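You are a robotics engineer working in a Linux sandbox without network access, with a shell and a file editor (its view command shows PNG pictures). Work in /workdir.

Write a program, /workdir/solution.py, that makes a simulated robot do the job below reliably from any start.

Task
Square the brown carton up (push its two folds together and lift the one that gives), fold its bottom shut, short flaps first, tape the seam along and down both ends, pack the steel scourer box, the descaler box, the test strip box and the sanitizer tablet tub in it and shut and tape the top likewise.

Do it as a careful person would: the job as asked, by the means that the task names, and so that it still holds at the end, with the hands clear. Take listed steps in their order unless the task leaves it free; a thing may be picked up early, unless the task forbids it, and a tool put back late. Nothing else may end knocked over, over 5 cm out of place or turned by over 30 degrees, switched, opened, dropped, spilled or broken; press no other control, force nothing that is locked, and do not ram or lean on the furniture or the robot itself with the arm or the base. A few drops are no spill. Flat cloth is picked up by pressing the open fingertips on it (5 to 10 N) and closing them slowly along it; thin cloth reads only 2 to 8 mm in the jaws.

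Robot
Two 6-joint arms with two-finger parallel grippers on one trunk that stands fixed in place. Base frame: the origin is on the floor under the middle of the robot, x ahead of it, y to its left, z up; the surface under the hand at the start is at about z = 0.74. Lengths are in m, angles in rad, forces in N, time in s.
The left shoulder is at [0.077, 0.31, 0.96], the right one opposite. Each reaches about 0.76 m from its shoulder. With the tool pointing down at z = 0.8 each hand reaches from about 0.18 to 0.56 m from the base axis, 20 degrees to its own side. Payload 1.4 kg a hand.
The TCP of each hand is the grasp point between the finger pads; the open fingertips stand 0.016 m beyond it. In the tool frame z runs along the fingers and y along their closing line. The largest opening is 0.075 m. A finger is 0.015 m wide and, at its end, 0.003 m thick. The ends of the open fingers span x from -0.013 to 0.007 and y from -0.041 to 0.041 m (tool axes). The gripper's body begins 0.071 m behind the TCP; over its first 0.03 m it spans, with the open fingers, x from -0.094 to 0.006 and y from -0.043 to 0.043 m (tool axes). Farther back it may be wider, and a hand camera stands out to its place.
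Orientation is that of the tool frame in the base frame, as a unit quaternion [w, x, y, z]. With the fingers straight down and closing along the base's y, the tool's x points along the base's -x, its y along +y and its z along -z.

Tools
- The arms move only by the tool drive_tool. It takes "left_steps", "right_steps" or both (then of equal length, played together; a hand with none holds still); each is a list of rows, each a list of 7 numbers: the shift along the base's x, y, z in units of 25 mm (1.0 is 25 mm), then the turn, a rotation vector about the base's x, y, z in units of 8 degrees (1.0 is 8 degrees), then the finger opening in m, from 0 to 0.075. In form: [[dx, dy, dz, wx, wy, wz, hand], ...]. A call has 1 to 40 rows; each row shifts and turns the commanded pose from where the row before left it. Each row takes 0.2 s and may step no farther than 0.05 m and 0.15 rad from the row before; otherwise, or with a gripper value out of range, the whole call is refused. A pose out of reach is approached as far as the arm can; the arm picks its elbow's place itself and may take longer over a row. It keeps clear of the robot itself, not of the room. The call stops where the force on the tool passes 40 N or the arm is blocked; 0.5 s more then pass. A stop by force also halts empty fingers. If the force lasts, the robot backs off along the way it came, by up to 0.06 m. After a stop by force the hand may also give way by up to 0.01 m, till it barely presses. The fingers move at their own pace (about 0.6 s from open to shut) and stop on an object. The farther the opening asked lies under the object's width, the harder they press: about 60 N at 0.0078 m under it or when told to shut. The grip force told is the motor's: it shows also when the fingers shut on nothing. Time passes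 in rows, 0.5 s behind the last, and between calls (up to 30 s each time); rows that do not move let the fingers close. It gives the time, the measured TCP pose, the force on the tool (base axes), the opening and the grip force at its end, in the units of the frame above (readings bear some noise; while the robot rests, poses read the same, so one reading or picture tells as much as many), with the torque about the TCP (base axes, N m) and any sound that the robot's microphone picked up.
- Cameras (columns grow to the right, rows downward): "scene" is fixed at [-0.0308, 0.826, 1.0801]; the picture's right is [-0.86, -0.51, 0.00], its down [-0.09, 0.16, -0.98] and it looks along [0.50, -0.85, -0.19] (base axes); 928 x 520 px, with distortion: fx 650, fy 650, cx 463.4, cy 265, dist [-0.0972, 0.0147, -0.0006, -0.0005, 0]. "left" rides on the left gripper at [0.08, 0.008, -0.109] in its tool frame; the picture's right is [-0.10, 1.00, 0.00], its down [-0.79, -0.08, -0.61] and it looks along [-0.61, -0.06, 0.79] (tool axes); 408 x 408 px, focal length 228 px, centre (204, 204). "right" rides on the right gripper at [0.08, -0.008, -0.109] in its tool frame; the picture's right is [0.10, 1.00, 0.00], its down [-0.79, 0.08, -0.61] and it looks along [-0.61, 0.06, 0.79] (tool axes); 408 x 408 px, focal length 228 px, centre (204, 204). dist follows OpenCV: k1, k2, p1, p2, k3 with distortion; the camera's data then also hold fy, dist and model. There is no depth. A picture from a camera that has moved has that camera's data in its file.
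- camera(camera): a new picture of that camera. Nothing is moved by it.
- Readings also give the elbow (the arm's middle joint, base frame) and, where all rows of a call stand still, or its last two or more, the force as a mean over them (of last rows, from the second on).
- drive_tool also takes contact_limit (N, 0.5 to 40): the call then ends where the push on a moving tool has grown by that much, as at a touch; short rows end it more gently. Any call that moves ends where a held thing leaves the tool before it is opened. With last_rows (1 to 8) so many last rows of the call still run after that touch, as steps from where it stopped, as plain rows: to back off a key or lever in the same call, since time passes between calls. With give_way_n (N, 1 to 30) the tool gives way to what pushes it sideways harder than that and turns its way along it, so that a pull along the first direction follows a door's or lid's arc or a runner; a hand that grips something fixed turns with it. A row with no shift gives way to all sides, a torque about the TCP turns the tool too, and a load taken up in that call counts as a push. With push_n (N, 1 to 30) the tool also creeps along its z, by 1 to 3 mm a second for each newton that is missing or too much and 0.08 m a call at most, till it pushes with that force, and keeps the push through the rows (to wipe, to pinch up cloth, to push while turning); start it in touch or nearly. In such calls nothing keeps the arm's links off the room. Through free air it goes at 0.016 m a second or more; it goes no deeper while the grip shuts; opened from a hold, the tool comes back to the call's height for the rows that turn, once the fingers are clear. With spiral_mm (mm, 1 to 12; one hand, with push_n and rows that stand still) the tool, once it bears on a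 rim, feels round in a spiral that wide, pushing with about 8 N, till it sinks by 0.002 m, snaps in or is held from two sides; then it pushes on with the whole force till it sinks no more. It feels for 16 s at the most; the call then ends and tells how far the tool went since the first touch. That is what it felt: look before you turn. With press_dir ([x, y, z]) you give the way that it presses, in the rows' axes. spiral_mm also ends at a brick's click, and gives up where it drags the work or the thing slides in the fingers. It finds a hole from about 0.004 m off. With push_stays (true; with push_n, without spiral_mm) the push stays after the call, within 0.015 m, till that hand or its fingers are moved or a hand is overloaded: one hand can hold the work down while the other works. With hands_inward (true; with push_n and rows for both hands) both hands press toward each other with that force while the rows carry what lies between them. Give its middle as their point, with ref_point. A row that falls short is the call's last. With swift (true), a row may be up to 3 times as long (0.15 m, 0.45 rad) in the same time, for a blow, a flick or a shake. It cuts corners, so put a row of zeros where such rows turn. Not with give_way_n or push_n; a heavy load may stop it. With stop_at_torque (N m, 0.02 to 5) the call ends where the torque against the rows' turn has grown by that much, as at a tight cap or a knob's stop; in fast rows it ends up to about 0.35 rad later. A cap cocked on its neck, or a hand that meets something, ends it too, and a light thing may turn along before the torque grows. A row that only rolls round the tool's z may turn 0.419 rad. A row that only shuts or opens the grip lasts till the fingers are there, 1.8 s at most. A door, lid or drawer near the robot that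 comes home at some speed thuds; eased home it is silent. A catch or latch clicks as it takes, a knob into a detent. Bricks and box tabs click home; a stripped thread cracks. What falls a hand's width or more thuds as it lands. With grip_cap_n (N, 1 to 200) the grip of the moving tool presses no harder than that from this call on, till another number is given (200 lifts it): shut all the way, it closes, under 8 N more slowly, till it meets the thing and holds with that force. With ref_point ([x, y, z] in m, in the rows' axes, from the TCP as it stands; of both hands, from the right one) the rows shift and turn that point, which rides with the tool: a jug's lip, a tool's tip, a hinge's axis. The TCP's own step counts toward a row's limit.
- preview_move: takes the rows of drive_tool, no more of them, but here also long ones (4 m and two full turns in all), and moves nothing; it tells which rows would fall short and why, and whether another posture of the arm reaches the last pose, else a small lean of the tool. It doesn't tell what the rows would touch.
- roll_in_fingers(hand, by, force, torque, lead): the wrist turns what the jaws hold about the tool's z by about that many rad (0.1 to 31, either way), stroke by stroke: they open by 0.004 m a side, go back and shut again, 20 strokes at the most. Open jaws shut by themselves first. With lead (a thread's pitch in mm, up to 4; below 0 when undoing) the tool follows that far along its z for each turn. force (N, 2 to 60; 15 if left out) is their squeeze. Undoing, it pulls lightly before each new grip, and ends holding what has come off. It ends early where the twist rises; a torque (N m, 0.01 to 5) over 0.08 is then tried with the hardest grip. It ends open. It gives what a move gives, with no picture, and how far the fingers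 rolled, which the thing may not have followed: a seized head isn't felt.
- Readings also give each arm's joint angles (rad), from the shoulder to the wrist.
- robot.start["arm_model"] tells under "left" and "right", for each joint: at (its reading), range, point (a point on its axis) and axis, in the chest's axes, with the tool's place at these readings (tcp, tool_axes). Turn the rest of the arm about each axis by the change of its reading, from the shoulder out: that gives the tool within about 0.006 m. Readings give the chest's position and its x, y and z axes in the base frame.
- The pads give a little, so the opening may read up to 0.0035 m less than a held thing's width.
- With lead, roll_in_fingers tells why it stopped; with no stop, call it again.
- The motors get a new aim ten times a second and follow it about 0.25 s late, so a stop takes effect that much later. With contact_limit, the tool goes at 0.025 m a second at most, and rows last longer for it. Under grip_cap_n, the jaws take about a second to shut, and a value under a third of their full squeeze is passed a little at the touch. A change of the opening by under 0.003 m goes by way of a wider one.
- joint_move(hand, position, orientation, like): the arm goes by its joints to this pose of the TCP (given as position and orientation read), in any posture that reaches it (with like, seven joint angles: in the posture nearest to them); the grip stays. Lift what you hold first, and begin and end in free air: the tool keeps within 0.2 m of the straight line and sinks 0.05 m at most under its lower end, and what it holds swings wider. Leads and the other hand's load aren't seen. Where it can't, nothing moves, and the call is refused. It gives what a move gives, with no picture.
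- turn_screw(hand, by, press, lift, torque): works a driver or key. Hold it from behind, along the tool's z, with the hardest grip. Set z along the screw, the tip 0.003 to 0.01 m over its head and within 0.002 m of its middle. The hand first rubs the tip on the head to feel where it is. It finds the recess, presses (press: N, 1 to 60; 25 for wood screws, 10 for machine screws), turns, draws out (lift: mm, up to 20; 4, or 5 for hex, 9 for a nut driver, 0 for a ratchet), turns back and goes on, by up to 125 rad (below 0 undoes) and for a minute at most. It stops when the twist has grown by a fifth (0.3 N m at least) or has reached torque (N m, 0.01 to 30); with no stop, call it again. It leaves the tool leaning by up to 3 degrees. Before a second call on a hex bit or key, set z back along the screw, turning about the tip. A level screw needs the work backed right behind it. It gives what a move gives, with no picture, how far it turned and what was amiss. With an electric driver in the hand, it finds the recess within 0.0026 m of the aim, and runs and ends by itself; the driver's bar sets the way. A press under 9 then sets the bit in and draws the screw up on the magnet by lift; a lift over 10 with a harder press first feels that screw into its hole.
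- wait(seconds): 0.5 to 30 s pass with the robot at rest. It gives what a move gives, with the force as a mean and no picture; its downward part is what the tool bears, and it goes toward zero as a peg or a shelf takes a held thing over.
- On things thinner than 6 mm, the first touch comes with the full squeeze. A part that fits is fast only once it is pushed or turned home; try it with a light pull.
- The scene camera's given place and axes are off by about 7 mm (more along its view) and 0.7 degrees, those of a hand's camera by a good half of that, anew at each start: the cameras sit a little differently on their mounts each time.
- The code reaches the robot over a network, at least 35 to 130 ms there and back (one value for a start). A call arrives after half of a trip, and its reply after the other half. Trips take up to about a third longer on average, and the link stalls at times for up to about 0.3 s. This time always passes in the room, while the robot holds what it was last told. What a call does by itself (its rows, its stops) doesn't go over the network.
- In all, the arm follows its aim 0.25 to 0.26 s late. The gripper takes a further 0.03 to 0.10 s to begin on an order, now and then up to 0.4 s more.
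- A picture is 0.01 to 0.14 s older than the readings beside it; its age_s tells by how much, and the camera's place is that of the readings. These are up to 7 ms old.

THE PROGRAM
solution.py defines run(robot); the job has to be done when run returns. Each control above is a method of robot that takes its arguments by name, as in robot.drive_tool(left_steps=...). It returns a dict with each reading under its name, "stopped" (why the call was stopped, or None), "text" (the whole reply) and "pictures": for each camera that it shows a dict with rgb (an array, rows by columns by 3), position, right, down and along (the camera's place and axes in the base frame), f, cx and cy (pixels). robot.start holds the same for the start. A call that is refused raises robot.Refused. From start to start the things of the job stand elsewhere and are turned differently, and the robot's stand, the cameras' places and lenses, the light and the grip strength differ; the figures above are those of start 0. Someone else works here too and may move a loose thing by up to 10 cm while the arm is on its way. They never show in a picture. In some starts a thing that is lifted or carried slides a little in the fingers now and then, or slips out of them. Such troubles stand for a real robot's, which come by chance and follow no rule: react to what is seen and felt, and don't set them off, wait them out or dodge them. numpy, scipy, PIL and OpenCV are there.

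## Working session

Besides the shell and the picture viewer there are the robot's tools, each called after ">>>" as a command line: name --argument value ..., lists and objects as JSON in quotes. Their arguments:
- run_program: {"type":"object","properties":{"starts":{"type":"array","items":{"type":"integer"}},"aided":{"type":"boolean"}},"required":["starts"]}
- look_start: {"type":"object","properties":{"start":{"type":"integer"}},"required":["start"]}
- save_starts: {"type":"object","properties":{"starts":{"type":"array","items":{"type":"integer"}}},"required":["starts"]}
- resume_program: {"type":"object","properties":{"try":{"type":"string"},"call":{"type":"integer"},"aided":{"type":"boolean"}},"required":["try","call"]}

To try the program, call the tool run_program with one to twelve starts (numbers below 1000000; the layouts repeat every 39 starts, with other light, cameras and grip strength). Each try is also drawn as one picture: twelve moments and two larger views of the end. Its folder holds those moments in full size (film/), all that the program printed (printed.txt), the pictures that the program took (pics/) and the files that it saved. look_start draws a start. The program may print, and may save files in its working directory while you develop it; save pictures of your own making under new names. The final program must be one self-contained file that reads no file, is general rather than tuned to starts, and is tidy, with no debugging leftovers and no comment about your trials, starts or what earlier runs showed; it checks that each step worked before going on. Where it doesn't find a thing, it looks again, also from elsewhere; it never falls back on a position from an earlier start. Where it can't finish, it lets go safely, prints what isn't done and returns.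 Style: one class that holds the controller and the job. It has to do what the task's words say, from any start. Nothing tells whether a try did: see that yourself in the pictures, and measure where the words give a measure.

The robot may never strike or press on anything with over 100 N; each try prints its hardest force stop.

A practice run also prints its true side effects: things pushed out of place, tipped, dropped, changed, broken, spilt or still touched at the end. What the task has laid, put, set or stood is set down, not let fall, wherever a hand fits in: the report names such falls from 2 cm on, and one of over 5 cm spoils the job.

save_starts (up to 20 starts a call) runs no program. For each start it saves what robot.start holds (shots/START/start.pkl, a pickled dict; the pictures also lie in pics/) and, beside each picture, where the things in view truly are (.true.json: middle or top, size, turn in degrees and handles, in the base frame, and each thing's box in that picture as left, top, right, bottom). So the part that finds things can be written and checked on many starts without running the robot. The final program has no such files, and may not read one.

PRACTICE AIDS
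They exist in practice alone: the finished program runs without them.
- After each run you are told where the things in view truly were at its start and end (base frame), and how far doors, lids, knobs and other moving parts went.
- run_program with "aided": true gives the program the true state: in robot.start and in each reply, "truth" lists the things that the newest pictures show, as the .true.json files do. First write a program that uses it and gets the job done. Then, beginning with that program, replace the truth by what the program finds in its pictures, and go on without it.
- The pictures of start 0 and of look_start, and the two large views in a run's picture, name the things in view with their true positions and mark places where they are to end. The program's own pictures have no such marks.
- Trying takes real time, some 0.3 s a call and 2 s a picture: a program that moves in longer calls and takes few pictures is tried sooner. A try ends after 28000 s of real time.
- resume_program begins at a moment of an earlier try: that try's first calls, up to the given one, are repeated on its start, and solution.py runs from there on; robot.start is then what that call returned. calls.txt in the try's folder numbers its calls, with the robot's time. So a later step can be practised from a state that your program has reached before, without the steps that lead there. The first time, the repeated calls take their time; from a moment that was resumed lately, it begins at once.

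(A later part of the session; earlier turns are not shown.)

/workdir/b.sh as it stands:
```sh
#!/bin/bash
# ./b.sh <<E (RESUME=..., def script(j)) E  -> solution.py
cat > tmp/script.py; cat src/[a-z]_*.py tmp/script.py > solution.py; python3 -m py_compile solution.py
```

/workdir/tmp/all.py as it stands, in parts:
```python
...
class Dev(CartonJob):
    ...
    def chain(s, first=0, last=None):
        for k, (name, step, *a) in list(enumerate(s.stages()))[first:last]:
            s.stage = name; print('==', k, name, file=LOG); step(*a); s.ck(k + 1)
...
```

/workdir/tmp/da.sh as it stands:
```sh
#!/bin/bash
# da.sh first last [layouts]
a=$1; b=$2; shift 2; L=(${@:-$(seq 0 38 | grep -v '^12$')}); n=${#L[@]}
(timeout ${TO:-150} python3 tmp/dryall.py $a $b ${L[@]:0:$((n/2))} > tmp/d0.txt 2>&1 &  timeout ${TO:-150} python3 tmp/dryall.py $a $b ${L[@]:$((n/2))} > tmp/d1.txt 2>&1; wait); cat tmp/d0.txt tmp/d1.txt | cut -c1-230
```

```bash
cd /workdir && cat src/g_job.py src/z_dev.py
```

```text
    # ------------------------------------------------------------------ the job

    def attempt(self, step, *arguments):
        """Run a step and tell whether it got through. If not, the hands are taken back."""
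        try:
            step(*arguments)
            return True
        except (Failed, self.robot.Refused) as failure:
            print(f'Trouble: {failure}.')
            self.withdraw()
            return False

    def insist(self, step, *arguments):
        if not any(self.attempt(step, *arguments) for _ in range(3)):
            raise Failed('a step has failed three times')

    def square(self):
        for _ in range(4):
            self.attempt(self.square_up)
            self.find_carton(*(dict(corner=rad(angle)) for angle in (2, 30, 55, 75, 88)))
            if self.carton['corner'] > rad(78):
                self.squared = True
                return
        raise Failed('the carton does not stay square')

    def roll_to(self, roll):
        turned = True
        for _ in range(7):
            before = self.carton['roll']
            if abs(before - roll) < 0.1:
                return
            if abs(np.cos(before)) > 0.5:
                self.centre_carton()
                turned = self.attempt(self.carry_carton, WORK_SPOT, True)
            else:
                if not turned or self.plan_standing_up()[1] > 0.55:
                    self.centre_carton(TIPPING_SPOT)
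                if self.carton['corner'] < rad(75):
                    self.square()
                turned = self.attempt(self.stand_up)
            self.find_carton(dict(roll=before), dict(roll=before - np.pi / 2))
        raise Failed('the carton does not turn over')

    def centre_carton(self, spot=WORK_SPOT):
        """Slide the carton to this spot if it is off it."""
        off = self.carton_pose() - self.spot(spot)
        if np.linalg.norm(off[:2]) > 0.035 or abs(off[2]) > rad(14):
            self.attempt(self.carry_carton, spot, False)
            self.find_carton()

    def fold_flaps(self):
        end = upper_end(self.carton)
        for _ in range(6):
            if self.carton[end][::2].max() < rad(18):
                folded = self.attempt(self.fold_short_flaps, 158 if self.unpacked else 151)
                self.find_carton(*self.foldings([0], [10, 90]))
                if not folded:
                    continue
            self.centre_carton()
            self.attempt(self.fold_long_flaps)
            self.find_carton(*self.foldings([5, 28, 52], [90]))
            if self.carton[end][::2].min() > rad(40):
                return
        raise Failed('the flaps do not stay folded')

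    def make_stick(self, step):
        """Run a taping step until the tape is there. A gun that sits askew in the fingers misses the seam: aim beside it, then take it anew."""
        for usual in (self.aside, 0):
            for self.aside in (usual, usual + 0.012, usual - 0.012):
                if self.attempt(step):
                    return
                self.find_tape()
            self.insist(self.put_gun, self.gun_stand)
        raise Failed('the tape does not stick')

    def tape(self):
        """Tape the right half of the seam and the right end, turn the carton round and do the same again."""
        for half in range(2):
            self.centre_carton()
            self.aside = 0
            self.make_stick(self.tape_seam)
            self.make_stick(self.tape_end)
            if not half:
                self.turn_round()

    def pack(self):
        self.centre_carton()
        went_well = self.attempt(self.find_items, self.unpacked)
        for _ in range(30):
            if not self.unpacked:
                return
            self.park('left')
            went_well = self.attempt(self.pack_next, went_well)
            if not went_well:
                views = self.find_carton()
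                self.find_packed()
                self.find_items(self.unpacked[:1], views)
        raise Failed(f'the {self.unpacked[0]} cannot be packed')

    def return_gun(self):
        for _ in range(3):
            self.insist(self.put_gun, self.gun_home)
            self.move(rows=2, right=dict(w=OPEN))
            self.find_gun(self.gun_home, [self.look('right')])
            if self.gun_is_at(self.gun_home, 0.025):
                return self.park(*SIDE)
        raise Failed('the tape gun does not come to lie in its place')

    def stages(self):
        return [('finding the things', self.insist, self.survey), ('laying the tape gun ready', self.insist, self.stand_gun),
                ('squaring the carton up', self.square), ('turning its bottom up', self.roll_to, -np.pi),
                ('folding its bottom shut', self.fold_flaps), ('taping its bottom', self.tape),
                ('standing it upright', self.roll_to, -2 * np.pi), ('packing it', self.pack),
                ('folding its top shut', self.fold_flaps), ('taping its top', self.tape), ('putting the tape gun back', self.return_gun)]

    def work(self):
        """Do the job. Where it cannot be finished, put the gun back, take the hands away and tell what is left."""
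        stages = self.stages()
        for k, (_, step, *arguments) in enumerate(stages):
            try:
                step(*arguments)
            except Exception as failure:
                print(f'Giving up: {failure}. Not done:', '; '.join(name for name, *_ in stages[k:]) + '.')
                self.attempt(self.withdraw)
                if self.gun_home is not None:
                    self.attempt(self.return_gun)
                self.attempt(self.park, *SIDE)
                return
        print('The carton is packed, shut and taped.')

import pickle, os, sys, traceback, time
np.set_printoptions(precision=4, suppress=True, linewidth=200)
LOG = open('log.txt', 'a', buffering=1) if not globals().get('OFFLINE') else open(os.devnull, 'w')
def mm(v): return np.round(np.asarray(v) * 1e3).astype(int).tolist()
def dg(v): return np.round(np.degrees(v)).astype(int).tolist()
class Spy:
    def __init__(s, r, n): s.r = r; s.n = n; s.start = r.start; s.Refused = r.Refused; s.last = []; s.t = 0
    def __getattr__(s, k):
        def f(**kw):
            o = getattr(s.r, k)(**kw); s.n += 1; s.t = o.get('t', s.t)
            if k == 'camera': s.last.append(o)
            else:
                s.last = []
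                extra = [l for l in o['text'].split('\n') if not l.startswith(('left_', 'right_', 't:', 'chest', 'stops so far', 'stopped in', 'left joints', 'right joints'))]
                extra = [l for l in extra if 'heard' not in l or re.sub(r'heard|rip|snap|at|[^a-z]', '', l)]
                if extra or o['stopped']: print('  >>', s.n, o['stopped'] or '', *extra, file=LOG)
            return o
        return f
def caller(k=2):
    f = sys._getframe(k)
    while f.f_code.co_name in ('follow', 'persist', 'look_at', '<listcomp>', 'approach', 'look', 'planned', 'choose', 'f'): f = f.f_back
    return f.f_code.co_name
class Dev(CartonJob):
    dry = False; trust = True; hover = False
    def grips(s, h): return s.dry or CartonJob.grips(s, h)
    def note(s, *a): print('  ', s.robot.n, *[mm(x) if isinstance(x, np.ndarray) else x for x in a], file=LOG)
    def ck(s, name):
        d = {k: v for k, v in s.__dict__.items() if k not in ('robot', 'lacks')}
        if not s.dry: pickle.dump((s.robot.n, d), open(f'ck_{name}.pkl', 'wb'))
        print('CK', name, s.robot.n, 't=%.0f' % s.robot.t, file=LOG)
    def things(s): return {t['name'].replace('brown carton', 'bc'): t for o in s.robot.last for t in o.get('truth', [])}
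    def snap(s, *cams):
        for c in cams: s.robot.camera(camera=c)
        return s.things()
    def look(s, hand):
        if s.dry: return dict(hand=hand)
        v = CartonJob.look(s, hand); T = {t['name'].replace('brown carton', 'bc'): t for t in s.robot.last[-1].get('truth', [])}
        d = {k: x for k, x in v.items() if k not in ('chroma', 'hidden', 'rgb')}
        pickle.dump(dict(d, png=cv2.imencode('.png', v['rgb'])[1], truth=T, carton=dict(s.carton), errors=s.errors, gunpose=s.gun, items=dict(s.items), grasp=s.grasp, tag=caller(), n=s.robot.n), open('view_%04d.pkl' % s.robot.n, 'wb')); return v
    def st(s, tag, *hands, at=(0, 0, 0)):
        for h in hands:
            p, R = s.pose(h, at); p1, R1 = s.aimed(h, at)
            s.note(tag, h[0], p, 'e', p - p1, dg(turn_vector(R @ R1.T)), 'F', s.reply[h + '_wrist_force'], 'w', s.reply[h + '_width'])
    def follow(s, paths, first=0, last=None, step=0.015):
        CartonJob.follow(s, paths, first, last, step)
        if not s.dry: s.note(caller(), first, last, *[x for h, p in paths.items() for at in [p[first:last][-1].get('at', (0, 0, 0))] for x in (h[0], s.pose(h, at)[0] - s.aimed(h, at)[0])])
    def push(s, paths, first=0, last=None, **k):
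        n = s.robot.n; ok = CartonJob.push(s, paths, first, last, **k)
        if not s.dry: s.note('push', ok, s.robot.n - n, 'calls', *[x for h, p in paths.items() for to in [p[first:last][-1]] for x in (h[0], s.pose(h, to['at'])[0] - to['p'], np.round(s.wrench[h][:3], 1).tolist())])
        return ok
    def approach(s, paths):
        CartonJob.approach(s, paths)
        if s.hover and not s.dry: s.look('left')
    def choose(s, plan, usual, *a, **k):
        t = time.time(); x, worst = CartonJob.choose(s, plan, usual, *a, **k); name = getattr(plan, 'func', plan).__qualname__.split('.')[1]
        s.worst = getattr(s, 'worst', {}); why = s.why(plan(*x), k.get('but', a[1] if len(a) > 1 else ())) if worst > .6 else ''
        if name != 'plan_carry': s.worst[name] = max(s.worst.get(name, (0, '')), (worst, why)) if name != 'plan_squaring' else (worst, why + ' %d' % (s.__dict__.setdefault('nsq', []).append(1) or len(s.nsq)))
        if name not in ('travel', 'plan_carry', 'look_at', 'hold_flaps', 'back_carton') or worst > .7 and name != 'plan_carry' or worst < .9 and name == 'plan_carry': s.note('plan', name, *(['%.3g' % v for v in x] if name != 'travel' else []), '| %.2f %.1fs' % (worst, time.time() - t), why)
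        return x, worst
    def why(s, paths, but):
        s.shortfalls(paths, s.slabs(*but))
        out = [(l.max(), f'{k if isinstance(k, str) else k[0][0] + " " + k[1]} {[int(i) for i in np.unravel_index(l.argmax(), l.shape)]}') for k, l in s.lacks.items() if l.size]
        return '; '.join('%s %.1f' % (n, v) for v, n in sorted(out)[::-1][:2])
    def attempt(s, step, *a):
        def logged(*a):
            try: step(*a)
            except Failed as e: s.note('FAILED', step.__name__, e, [(f.name, f.lineno) for f in traceback.extract_tb(e.__traceback__)][1:]); print(s.robot.n, step.__name__, end=' '); raise
        return CartonJob.attempt(s, logged, *a)
    def true_carton(s, T):
        c = dict(s.carton); p = None
        for a, b in (('bc left wall', 'bc right wall'), ('bc', 'bc back wall')):
            if a in T and b in T: p = (np.array(T[a]['centre']) + T[b]['centre']) / 2
        if p is None or 'bc' not in T: return None
        yaw = rad(T['bc']['yaw']); c.update(x=p[0], y=p[1], yaw=yaw + np.pi * np.round((c['yaw'] - yaw) / np.pi), z=p[2])
        for n in ('left', 'right'):
            if f'bc {n} wall' in T: c['corner'] = rad(T[f'bc {n} wall']['now'])
        for end in ('bottom', 'top'):
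            f = lambda *ns: [T[f'bc {n} {end} flap']['now'] for n in ns if f'bc {n} {end} flap' in T]
            c[end] = pairs(*[np.mean(f(*ns) or [np.degrees(c[end][k])]) for k, ns in enumerate((('front', 'back'), ('left', 'right')))])
        return c
    def make_out_carton(s, views, otherwise):
        if s.dry: return True
        t = time.process_time(); was = dict(s.carton); ok = CartonJob.make_out_carton(s, views, otherwise); t = time.process_time() - t; got = dict(s.carton); s.carton = was
        T = s.snap('scene') if s.robot.last and 'truth' in s.robot.last[-1] else {}; c = s.true_carton(T); s.carton = got
        end = upper_end(s.carton); s.note('carton', ok, int(s.info[0]), float(s.info[1]), '%.1fs' % t, 'at', mm([got['x'], got['y']]), dg([got['yaw'], got['roll'], got['corner']]), dg(got[end]), 'moved', mm([got['x'] - was['x'], got['y'] - was['y']]), dg(got['yaw'] - was['yaw']))
        if c:
            z = c.pop('z'); pickle.dump((T, c, [otherwise]), open('true_%04d.pkl' % s.robot.n, 'wb'))
            s.note('   true: err', mm([got['x'] - c['x'], got['y'] - c['y']]), dg([got['yaw'] - c['yaw'], got['corner'] - c['corner']]), 'z', mm(z - carton_model(**c)[::3].mean((0, 1))[2]), {n[3:].replace(' flap', '').replace('bottom', 'b'): round(t['now']) for n, t in sorted(T.items()) if t.get('now', 0) > 3 and n not in ('bc back wall', 'bc right wall')})
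            if not s.trust:
                c['roll'] = min([was['roll']] + [o['roll'] for o in otherwise if 'roll' in o], key=lambda r: abs(z - carton_model(**dict(c, roll=r))[::3].mean((0, 1))[2]))
                s.note_carton(**c); return True
        return ok
    def find_tape(s):
        t = CartonJob.find_tape(s); s.note('tape', ''.join('#' if x else '.' for x in t)); return t
    def find_packed(s):
        if s.dry: m, u, v = s.carton_axes(); s.look_at(np.r_[m[:2], TABLE + 0.03], right=INSIDE_VIEW); s.unpacked.pop(0); return
        CartonJob.find_packed(s); m, u, v = s.carton_axes()
        s.note('inside: unpacked', [n[:4] for n in s.unpacked], *[x for n, t in s.things().items() if n in ITEMS and n not in s.unpacked for x in (n[:4], (t['centre'] - m) @ np.c_[u, v], mm(t['centre'][2] - TABLE), t['tilt'])])
    def make_out_gun(s, views, near):
        if s.dry: return True
        ok = CartonJob.make_out_gun(s, views, near); t = s.things().get('red tape gun')
        s.note('gun', ok, caller(3), *([s.gun[:2], dg(s.gun[2]), 'moved', s.gun[:2] - near[:2]] if ok else []), *(['err', s.gun[:2] - t['centre'][:2], dg(s.gun[2] - rad(t['yaw'])), 'tilt', t['tilt']] if ok and t else []))
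        return ok
    def make_out_item(s, views, name, **k):
        if s.dry: return True
        was = s.items.get(name); ok = CartonJob.make_out_item(s, views, name, **k); t = s.things().get(name)
        if ok and s.items[name] is not was or caller() == 'carry_item':
            p, yaw, size = s.items[name]
            s.note('item', name[:8], ok, caller(), p[:2], dg(yaw), 'SIDE' * (size != ITEMS[name]), *(['moved', (p - was[0])[:2]] if was else []), *(['err', p[:2] - t['centre'][:2], round((np.degrees(yaw) - t['yaw'] + 90) % 180 - 90)] if t else []))
        return ok
    def move(s, *a, **k):
        n = s.rips; CartonJob.move(s, *a, **k); c = caller()
        if c in ('tape_seam', 'tape_end') and not s.dry and isinstance(k.get('right'), dict):
            to = k['right']; top, way = s.seam(); ax = np.c_[way, np.cross(UP, way), UP]
            s.note(c, (to['p'] - top) @ ax, 'e', (s.pose('right', to['at'])[0] - to['p']) @ ax, 'l', (s.pose('left', TIP)[0] - s.aimed('left', TIP)[0]) @ ax, 'w', s.reply['right_width'], 'rips', s.rips - n)
        if s.dry and c in ('tape_seam', 'tape_end'): s.rips += 1
    def chain(s, first=0, last=None):
        for k, (name, step, *a) in list(enumerate(s.stages()))[first:last]:
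            s.stage = name; print('==', k, name, file=LOG); step(*a); s.ck(k + 1)
def which(j):
    p = j.robot.start['right_position']
    return min(range(39), key=lambda k: np.abs(np.subtract(pickle.load(open(f'/workdir/shots/{k}/start.pkl', 'rb'))['right_position'], p)).sum())
def Rx(d): return rx(rad(d))
def Ry(d): return ry(rad(d))
def Rz(d): return rz(rad(d))
def A(*x): return np.array(x, float)
def run(robot):
    n = 0; d = None
    if RESUME: n, d = pickle.load(open('/workdir/runs/%s/ck_%s.pkl' % RESUME, 'rb'))
    j = Dev(Spy(robot, n))
    if d: j.__dict__.update(d); j.reply = robot.start if 'left_position' in robot.start else j.reply
    try: script(j); print('done', j.robot.n)
    except Exception as e: print(traceback.format_exc(), file=LOG); print('END', j.robot.n, getattr(j, 'stage', ''), repr(e))
```

```bash
cd /workdir && ./b.sh <<'E'
RESUME=None
def script(j): j.chain(0,None)
E
(TO=400 tmp/da.sh 1 10 0 1 3 14 22 30 > tmp/dry_all.txt 2>&1 &) ; cat src/e_tape.py src/c_see.py
```

```text
    # ------------------------------------------------------------------ the tape gun

    def park(self, *hands):
        goals = {hand: rad([25 * SIDE[hand], 0, 78, 72, 0, 0]) for hand in hands}
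        if not all(np.allclose(self.aim[hand], q) for hand, q in goals.items()):
            self.travel(**{hand: dict(q=q) for hand, q in goals.items()})

    def note_gun(self, pose):
        self.gun = pose
        self.obstacles['gun'] = gun_slabs(*pose)

    def gun_is_at(self, pose, within):
        return np.linalg.norm((self.gun - pose)[:2]) < within and np.cos(self.gun[2] - pose[2]) > np.cos(rad(13))

    def over_gun(self, grasp, pose, back):
        (point, R), (x, y, yaw) = grasp, pose
        return dict(p=[x, y, TABLE + GUN_HEIGHT] + rz(yaw) @ (point - back * R[:, 2]), R=rz(yaw) @ R)

    def reach_gun(self, grasps, to):
        """Bring the hand over the gun, ready for the first of these grasps that has room there and where it is to go, and tell which that is."""
        def has_room(grasp):
            path = [dict(self.over_gun(grasp, pose, back), w=0.06, apart=True) for pose in (self.gun, to) for back in (0.07, 0)]
            return self.shortfalls(dict(right=path), self.slabs('gun')).max() < 0.9

        for looks in range(8):
            believed, grasp = self.gun, next(filter(has_room, grasps), None)
            if grasp:
                self.travel(right=dict(self.over_gun(grasp, believed, 0.07), w=OPEN))
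            elif looks:
                roll = np.r_[believed[:2], TABLE + GUN_HEIGHT] + rz(believed[2]) @ ROLL
                way = unit(np.r_[self.gun_stand[:2], roll[2]] - roll)
                self.shove('right', 'gun', roll - 0.055 * way, way, 0.09)
            self.find_gun(believed, [self.look('right')])
            if grasp and self.gun_is_at(believed, 0.009):
                return grasp
        raise Failed('the tape gun cannot be reached')

    def take_gun(self, grasps, to):
        grasp = self.reach_gun(grasps, to)
        if self.gun_home is None:
            self.gun_home = self.gun
        self.move(0.015, right=[dict(self.over_gun(grasp, self.gun, back), w=0.06) for back in (0.05, 0)])
        self.settle('right', within=0.0015, tries=3)
        self.move(rows=3, right=dict(w=0))
        if abs(self.reply['right_width'] - HANDLE_WIDTH) > 0.004:
            self.move(rows=3, right=dict(w=0.06))
            raise Failed("the tape gun's handle is not in the fingers")
        point, R = self.grasp = grasp
        self.payload['right'] = GUN_WEIGHT, R.T @ (GUN_MIDDLE - point)
        self.held['right'] = np.c_[(GUN_BALLS[:, :3] - point) @ R, GUN_BALLS[:, 3]]
        del self.obstacles['gun']
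        self.move(0.01, right=dict(p=self.aimed('right')[0] + 0.05 * UP))

    def put_gun(self, pose):
        if not len(self.held['right']):
            self.take_gun(GRASPS, pose)
        down = self.over_gun(self.grasp, pose, 0)
        self.travel(right=dict(down, p=down['p'] + 0.05 * UP))
        self.move(0.008, right=dict(down, p=down['p'] - 0.002 * UP))
        self.unload('right')
        self.move(rows=3, right={})
        self.move(rows=3, right=dict(w=0.06))
        self.note_gun(pose)
        self.move(0.02, right=self.over_gun(self.grasp, pose, 0.08))

    def stand_gun(self):
        """Lay the gun aside, turned so that the hand can take it for taping."""
        middle, u, _ = self.carton_axes()
        place = np.array([max(0.38, self.edge + 0.1), min(-0.575, middle[1] + 0.205 * u[1] - 0.145), 0])
        x, y, _ = self.outward('right', place)
        self.gun_stand = place + [0, 0, np.arctan2(y, x) + rad(82)]
        self.put_gun(self.gun_stand)

    def ready_gun(self):
        """Have the gun in the hand as for taping, also after it has slipped out."""
        if not len(self.held['right']):
            if not self.gun_is_at(self.gun_stand, 0.04):
                self.put_gun(self.gun_stand)
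            self.take_gun([TO_TAPE], self.gun_stand)

    def seam(self):
        """The middle of the shut flaps' upper face, and the direction along the seam to the left."""
        middle, u, _ = self.carton_axes()
        return middle + (HEIGHT + BOARD) / 2 * UP, -u

    def rolling(self, along, height, push=(0, 0), steep=82):
        """The waypoint that has the gun's roller there, measured from the seam's middle, pushing along the seam and down."""
        top, way = self.seam()
        point, R = self.grasp
        c, s = np.cos(rad(steep)), np.sin(rad(steep))
        gun = np.c_[-c * way - s * UP, c * UP - s * way, np.cross(UP, way)]
        height -= self.sag * (push[1] > 5)
        return dict(p=top + along * way + height * UP + (0.002 + self.aside) * gun[:, 2], R=gun @ R, at=R.T @ (ROLLER - point), F=push[0] * way - push[1] * UP)

    def hold_flaps(self):
        """Two left fingertips press the long flaps shut near their left end."""
        top, way = self.seam()
        end = upper_end(self.carton)
        #        height, push, flap angle, opening
        stages = ((0.075, 0, 53, 0.066), (0.043, 0, 56, 0.066), (0.026, 6, 69, 0.05), (0.012, 8, 81, 0.042), (-0.001, 9, 91, 0.04))
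        models = [self.model(**{end: pairs(angle, 90)}) for _, _, angle, _ in stages]

        def plan(dip, swing):
            return dict(left=[dict(p=top + 0.09 * way + height * UP, R=pointing(-way, dip, swing), w=opening, at=TIP, F=-push * UP, way=-UP, avoid=there)
                              for (height, push, _, opening), there in zip(stages, models)])

        paths = self.planned(plan, [45, 0], [4, 5], but=['carton'])
        self.approach(paths)
        self.follow(paths, 1, 2)
        if not self.push(paths, 2, within=0.004):
            raise Failed('the long flaps do not go down')
        self.note_carton(**{end: pairs(90, 90)})

    def back_carton(self):
        """One left fingertip on the top and one on the left wall keep the carton from sliding and from rearing."""
        top, way = self.seam()
        there = self.model()
        wall_tip = TIP + [0, OPEN / 2, 0]

        def plan(swing, tilt):
            R = turn(rad(tilt) * way) @ pointing(-way, 73, swing, -90)
            corner = top + END * way - OPEN * abs(R[2, 1]) * UP
            return dict(left=[dict(p=corner + gap * way + lift * UP, R=R, w=OPEN, at=wall_tip, avoid=there)
                              for gap, lift in ((0.015, 0.055), (0.015, 0.004), (0, 0))])

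        paths = self.planned(plan, [0, 0], [5, 15], but=['carton'])
        self.approach(paths)
        self.follow(paths, 1, step=0.008)
        self.move(left=dict(F=-5 * UP, at=TIP - [0, OPEN / 2, 0]))

    def lift_left(self):
        self.move(left=dict(F=np.zeros(3)))
        self.move(0.02, left=dict(p=self.aimed('left')[0] + 0.02 * self.seam()[1] + 0.05 * UP))

    def tape_seam(self):
        """Roll tape from the right end of the seam to beyond its middle, and tear it off. The left hand holds flaps that are not shut yet."""
        self.ready_gun()
        loose = self.carton[upper_end(self.carton)][::2].min() < rad(75)
        if loose:
            self.hold_flaps()
        self.travel(right=self.rolling(-0.115, 0.05))
        self.sag, pressed = 0, self.rolling(-0.115, ROLLER_RADIUS)
        self.move(0.008, right=[pressed, dict(pressed, F=-8 * UP)])
        self.sag = np.clip(pressed['p'][2] - self.pose('right', pressed['at'])[0][2] - 0.003, 0, 0.008)
        for along in (-0.112, -0.08, -0.035, 0.018):
            self.move(0.006, right=self.rolling(along, ROLLER_RADIUS, (0.5, 8)))
        self.move(0.01, right=[self.rolling(0.018, ROLLER_RADIUS), self.rolling(0.013, 0.04)])
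        self.move(0.02, right=self.rolling(-0.08, 0.07))
        if loose:
            self.lift_left()
        if not self.find_tape()[:6].all():
            raise Failed('tape is missing on the seam')

    def tape_end(self):
        """Roll tape up the right wall, round its edge and on to the seam, tear it off and lay the gun aside."""
        r, way = ROLLER_RADIUS, self.seam()[1]
        self.ready_gun()
        self.back_carton()
        self.travel(right=self.rolling(-END - r - 0.03, -0.065))
        self.move(0.008, right=self.rolling(-END - r, -0.065))
        #        along the seam, height, push along the seam and down
        stages = ((-END - r, -0.065, 7, 0), (-END - r, -0.035, 7, 0), (-END - r, -0.001, 7, 0), (-END - r + 0.004, 0.011, 3, 0),
                  (-END + 0.004, r, 0.5, 1), (-END + 0.008, r, 0.5, 7.5), (-END + 0.05, r, 0.5, 7.5), (-END + 0.05, r, 0, 0))
        rips = self.rips
        for along, height, *push in stages:
            self.move(0.006, right=self.rolling(along, height, push), left=dict(F=-0.9 * push[0] * way - 5 * UP, at=TIP))
        self.move(0.015, right=[self.rolling(-END + 0.04, 0.05), self.rolling(-END - 0.04, 0.07)])
        self.lift_left()
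        if self.rips == rips:
            raise Failed('no tape has run off on the end wall')
        self.put_gun(self.gun_stand)
        views = self.look_at(self.seam()[0] - END * way - 0.03 * UP, right=END_VIEW)
        self.find_carton()
        top, way = self.seam()
        if not shows_tape(views, top - END * way - np.outer([0.015, 0.028, 0.041], UP), np.cross(UP, way)).all():
            raise Failed('tape is missing on the end wall')

    # ------------------------------------------------------------------ cameras and calibration

    def look(self, hand):
        """A picture of a hand's camera, with its colours balanced on the grey gripper."""
        view = dict(self.robot.camera(camera=hand)['pictures'][hand], hand=hand, joints=self.read_joints(hand), open=self.opening[hand] == OPEN)
        p, R, _ = forward(hand, view['joints'])
        view['mount'] = R.T @ (view['position'] - p), R.T @ np.c_[view['right'], view['down'], view['along']]
        view['other arm'] = self.balls(other(hand), self.read_joints(other(hand))[None], [self.opening[other(hand)]])
        return self.placed(view)

    def placed(self, view):
        """The view with the camera's place in the room, and with a mask of what the robot itself hides."""
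        grey = np.median(view['rgb'][310:400, 120:290], (0, 1)) + 1
        rgb = view['rgb'] / (grey / grey[1]) ** 0.6
        view['chroma'] = rgb @ np.exp(2j * np.pi / 3 * np.arange(3)) / (rgb.mean(2) + 25)
        view['eye'] = position, axes = self.eye(view)
        hand = np.int32(HAND_OUTLINE if view['hand'] == 'right' else HAND_OUTLINE * [-1, 1] + [407, 0])
        hidden = cv2.fillPoly(np.zeros(view['rgb'].shape[:2], np.uint8), [hand if view['open'] else cv2.convexHull(hand)], 1)
        (_, right, _), (front, left, top) = PLATFORM[0, [0, 7]]
        x, y, _ = np.moveaxis(on_plane(view, np.dstack(np.indices(hidden.shape)[::-1]), top), 2, 0)
        hidden[(x < front + 0.01) & (y > right) & (y < left)] = 1
        (centres,), radii, _ = view['other arm']
        for pixel, radius, depth in zip(project(view, centres), radii, (centres - position) @ axes[:, 2]):
            if depth > 0.1:
                cv2.circle(hidden, np.int32(pixel).tolist(), int(view['f'] * radius / depth), 1, -1)
        view['hidden'] = cv2.dilate(hidden, np.ones((9, 9), np.uint8))
        return view

    def look_at(self, target, **angles):
        """Bring cameras to about this distance, dip, swing and roll, with the target in the free part of their pictures."""
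        def plan(*x):
            return {hand: [dict(p=target, R=pointing(self.outward(hand, target), *lean) @ ry(rad(15)), w=OPEN, spare=0.04,
                                at=CAMERA + distance * ry(rad(-15))[:, 2])] for hand, (distance, *lean) in zip(angles, np.reshape(x, (-1, 4)))}

        paths = self.planned(plan, np.ravel([*angles.values()]), [0.04, 10, 12, 25] * len(angles))
        self.travel(**{hand: path[0] for hand, path in paths.items()})
        return [self.look(hand) for hand in angles]

    def mounted(self, view, errors):
        place, axes = view['mount']
        return place + axes @ errors[9:12], axes @ turn(errors[12:15])

    def eye(self, view, errors=None):
        errors = self.errors[view['hand']] if errors is None else errors
        p, R = self.place(view['hand'], view['joints'], errors=errors)
        place, axes = self.mounted(view, errors)
        return p + R @ place, R @ axes

    def sight_flat(self, view, flat):
        """The camera's pose as the flat carton's outline gives it, if the carton lies at `flat`, with the weight of that."""
        position, axes = view['eye']
        pieces = flat_carton(*flat)

        def scene(x):
            return pieces, [(position + x[:3], turn(x[3:]) @ axes)]

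        x, spread, in_view, matched = fit_outline([view], 'card', scene, np.zeros(6), np.repeat([0.012, 0.05], 3), (14, 8, 4, 3))
        if matched < max(35, 0.6 * in_view):
            return None
        spread = spread / 2 + np.diag(np.repeat([0.0007, 0.002], 3) ** 2)
        return view, flat, scene(x)[1][0], np.linalg.cholesky(np.linalg.inv(spread)).T

    def adjust(self, sightings, fingertips, flat):
        """Fit both arms' errors and the flat carton's pose to all sightings of it and of the fingertips."""
        leeway = np.r_[np.tile(np.r_[[0.012] * 3, [0.04] * 3, [0.03] * 3, 0.004, 0.004, 0.006, [0.007] * 3], 2), 0.1, 0.1, 0.3]
        prior = np.r_[np.zeros(30), flat]

        def misfit(x):
            errors, parts = dict(zip(SIDE, x[:30].reshape(2, 15))), []
            for view, then, (position, axes), weight in sightings:
                back = rz(then[2] - x[32])
                p, R = self.eye(view, errors[view['hand']])
                p = back @ (p - [x[30], x[31], 0]) + [then[0], then[1], 0]
                parts.append(weight @ np.r_[p - position, turn_vector(back @ R @ axes.T)])
            for view, pixels in fingertips:
                points = TIP_POINTS * [1, -SIDE[view['hand']], 1]
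                parts.append((project(view, points, self.mounted(view, errors[view['hand']])) - pixels).ravel() / 0.8)
            for hand, joints in self.first_joints.items():
                parts.append((self.place(hand, joints, errors=errors[hand])[0] - forward(hand, joints)[0]) / [0.004, 0.004, 0.003])
            return np.concatenate([*parts, (x - prior) / leeway])

        fit = least_squares(misfit, np.r_[self.errors['left'], self.errors['right'], flat], x_scale=leeway, loss='soft_l1', f_scale=2)
        self.errors = dict(zip(SIDE, fit.x[:30].reshape(2, 15)))
        return fit.x[30:], np.linalg.norm(fit.fun[:6 * len(sightings)].reshape(-1, 6), axis=1)

    def calibrate(self, views, flat):
        """Find the arms' errors from these views of the flat carton, and tell where it lies."""
        fingertips = [(view, pixels) for view in views if (pixels := find_fingertips(view)) is not None]
        guesses = [search([view], 'card', flat_carton, flat, 0.06, 0.01, flat[2] + rad(np.arange(-12, 13, 4)))[1] for view in views]
        for _ in range(2):
            sightings = [sighting for sighting in map(self.sight_flat, views, guesses) if sighting]
            while True:
                if min(sum(view['hand'] == hand for view, *_ in sightings) for hand in SIDE) < 3:
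                    raise Failed('the flat carton cannot be made out')
                flat, misfits = self.adjust(sightings, fingertips, flat)
                if misfits.max() < 9:
                    break
                del sightings[misfits.argmax()]
            views, guesses = [self.placed(view) for view in views], [flat] * len(views)
        return flat

    # ------------------------------------------------------------------ finding things

    def survey(self):
        """Calibrate both arms on the flat carton, and find the table's edge, the leaflet, the gun and the items."""
        self.obstacles['unseen'] = [block([0.5, 0, TABLE], [1, 2, 0.12])]
        self.park(*SIDE)
        flat, views = WORK_SPOT, []
        for hand, angles in SURVEY.items():
            for angle in angles:
                views += self.look_at(np.r_[flat[:2], TABLE], **{hand: angle})
                if len(views) in (1, len(angles)):
                    _, flat = search(views, 'card', flat_carton, WORK_SPOT + 0.04, 0.24, 0.02, rad(np.arange(-135, -35, 6)))
            if hand == 'right':
                self.park(hand)
        x, y, yaw = self.calibrate(views, flat)
        self.note_carton(x=x, y=y, yaw=yaw, roll=-np.pi / 2, corner=rad(2), bottom=np.zeros(4), top=np.zeros(4))
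        self.make_out_table(views)
        self.find_gun(np.array([x + 0.05, y - 0.27, 0]), views[:len(SURVEY['right'])])
        self.find_items(ITEMS, views)
        self.park('left')
        del self.obstacles['unseen']

    def make_out_table(self, views):
        """Find where the floor shows in front of the table, and the white leaflet behind the carton."""
        grid = np.stack(np.meshgrid(np.arange(0.15, 0.55, 0.005), np.arange(-0.35, 0.1, 0.01), [TABLE], indexing='ij'), -1)[:, :, 0]
        ending = np.zeros(len(grid) - 3)
        for view in views:
            pixels, shown = in_sight(view, grid)
            floor = sample(tint(view, 'floor'), pixels) > 0.6
            ending += (floor[:-3] & ~floor[3:] & shown[:-3] & shown[3:]).sum(1)
            card = view['rgb'][(tint(view, 'card') > 0.6) & (view['hidden'] == 0)]
            view['paper'] = np.clip((view['rgb'].min(2) / np.median(card.mean(1)) - 1.2) / 0.35, 0, 1.2) if len(card) else 0.0 * view['hidden']
        self.edge = grid[ending.argmax() + 2, 0, 0] if ending.max() > 20 else PLATFORM[..., 0].max()
        _, guess = search(views, 'paper', leaflet, np.array([0.68, self.carton['y']]), 0.15, 0.015, rad(np.arange(-115, -64, 5)))
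        self.obstacles['leaflet'] = leaflet(*fit_shape(views, 'paper', leaflet, guess, (0.02, 0.02, 0.1))[0])

    def make_out_gun(self, views, near):
        """Note the gun if these views show it about there; tells whether they do."""
        _, guess = search(views, 'gun', gun_reds, near, 0.14, 0.01, near[2] + rad(np.arange(-36, 37, 6)))
        pose, matched, share = fit_shape(views, 'gun', gun_reds, guess, (0.02, 0.02, 0.2))
        found = matched >= 40 and share > 0.5 and any(in_sight(view, gun_reds(*pose)[1])[1].mean() > 0.3 for view in views)
        if found:
            self.note_gun(pose)
        return found

    def find_gun(self, near, views=()):
        """Find the gun about there, from more and more places if need be."""
        if views and self.make_out_gun(views, near):
            return
        for aside, angle in (((0, 0), (0.36, 65, 0, -70)), ((0, 0), (0.36, 65, 0, 70)), ((0.12, -0.05), (0.42, 50, 0, 0)), ((-0.08, 0.15), (0.4, 70, 0, 0))):
            with contextlib.suppress(Failed):
                views = self.look_at(np.r_[near[:2] + aside, TABLE], right=angle)
                if self.make_out_gun(views, near) or self.make_out_gun(views, search(views, 'gun', gun_reds, near, 0.3, 0.015, rad(np.arange(0, 360, 9)))[1]):
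                    return
        raise Failed('the tape gun cannot be found')

    def make_out_item(self, views, name, beyond=0):
        """Note the item where these views show it best, if that is `beyond` its noted place; tells whether they show it."""
        length, width, _ = ITEMS[name]
        noted, finds = self.items.get(name), []
        size = noted[2] if noted else ITEMS[name]
        for view in views:
            for p, pixel in patches(view, name):
                moved = np.linalg.norm((p - noted[0])[:2]) if noted else np.inf
                if gaps(p[None], gun_slabs(*self.gun)) < 0.03 or beyond and moved > 0.15:
                    continue
                shape = functools.partial(item_pieces, size)
                guesses = [(1, search([view], name, shape, p, 0.03, 0.005, rad(np.arange(0, 180 if length > width else 1, 15)))[1])]
                for trust, guess in guesses + [(1.2, np.r_[noted[0][:2], noted[1]])] if moved < 0.04 else guesses:
                    pose, matched, share = fit_shape([view], name, shape, guess, (0.02, 0.02, 0.3), np.array([5, 3, 2]) * max(1, 0.001 / pixel), sway=1)
                    corners, = shape(*pose)
                    whole = np.mean(in_sight(view, corners)[1] | (corners[:, 0] < PLATFORM[..., 0].max() + 0.025))
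                    if matched >= 8 and share > (0.55 if moved < 0.04 else 0.65) and whole > (0.45 if moved < 0.04 else 0.7):
                        finds.append((trust * whole * share ** 2 / pixel / (1 + (moved > 0.15)), pose))
        if finds:
            _, (x, y, yaw) = max(finds, key=lambda find: find[0])
            if not beyond or np.linalg.norm(noted[0][:2] - [x, y]) > beyond:
                self.note_item(name, np.array([x, y, TABLE]), yaw, size)
        return bool(finds)

    def find_items(self, names, views=()):
        """Find these items, from more and more places if need be."""
        missing = [name for name in names if not self.make_out_item(views, name)]
        beside = self.carton_axes()[0][1] + 0.28
        noted = [(*self.items[name][0][:2], (0.34, 55, 0, 0), [name]) for name in missing if name in self.items]
        for x, y, angle, sought in ((0.54, beside, (0.36, 60, 0, -70), names), (0.28, beside, (0.33, 75, -10, 0), names), *noted,
                                    (0.45, beside + 0.1, (0.42, 65, 0, 40), names), (0.45, beside - 0.3, (0.42, 60, 0, 0), names)):
            hand = 'left' if y > beside - 0.2 else 'right'
            if set(missing) & set(sought):
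                with contextlib.suppress(Failed):
                    self.park(other(hand))
                    views = self.look_at(np.array([x, y, TABLE]), **{hand: angle})
                    seen = [name for name in self.unpacked if self.make_out_item(views, name, beyond=0.02 * (name not in missing))]
                    missing = [name for name in missing if name not in seen]
        if missing:
            raise Failed(f'the {missing[0]} cannot be found')

    def make_out_carton(self, views, otherwise):
        """Note the carton's pose and folds as these views show them; tells whether they do.

        `otherwise` holds the ways in which it may differ from what is believed of it.
        """
        fits, limp = [], self.squared and self.carton['bottom'][1] < rad(45)
        for changes in ({}, *otherwise, *[dict(corner=rad(angle)) for angle in (65, 78, 102) if limp]):
            state = {**self.carton, **changes}
            for start in (state, search_carton(views, state)):
                fitted, score, _ = fit_carton(views, start, (16, 8, 4))
                fits.append((score - 200 * bool(changes), fitted))
        state, _, share = fit_carton(views, max(fits, key=lambda fit: fit[0])[1], (8, 5, 3), sway=1)
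        self.info = 0, round(share, 2)
        if share < 0.6:
            return False
        self.note_carton(**state)
        return True

    def foldings(self, long, short):
        """The ways in which the long and the short upper flaps may stand at these angles."""
        return [{upper_end(self.carton): rad(angles)} for angles in itertools.product(long, short, long, short)]

    def find_carton(self, *otherwise):
        """Look at the carton with each free hand, and at what else shows."""
        hands, views = [hand for hand in SIDE if not len(self.held[hand])], []
        for angles in CARTON_VIEWS:
            with contextlib.suppress(Failed):
                views += self.look_at(self.model().mean((0, 1)), **{hand: angles[hand] for hand in hands})
                if self.make_out_carton(views, otherwise):
                    for name in self.unpacked:
                        self.make_out_item(views, name, beyond=0.03)
                    return views
        raise Failed('the carton cannot be made out')

    def find_tape(self):
        """Look at the shut carton; tells which places of its seam are taped, from right to left. Without tape the flaps stand ajar."""
        views = self.find_carton(*self.foldings([52, 90], [90]))
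        top, way = self.seam()
        taped = shows_tape(views, top + np.outer(np.linspace(-0.095, 0.095, 11), way), np.cross(UP, way))
        self.note_carton(**{upper_end(self.carton): pairs(90 if taped.sum() > 2 else 52, 90)})
        return taped

    def find_packed(self):
        """Look into the carton from above, and strike off the items that are in it."""
        middle, u, v = self.carton_axes()
        view, = self.look_at(np.r_[middle[:2], TABLE + 0.03], right=INSIDE_VIEW)
        for name in self.unpacked[:]:
            if any((np.abs((p - middle) @ np.c_[u, v]) < [END, FLANK]).all() for p, _ in patches(view, name)):
                self.unpacked.remove(name)
                self.obstacles.pop(name, None)
```

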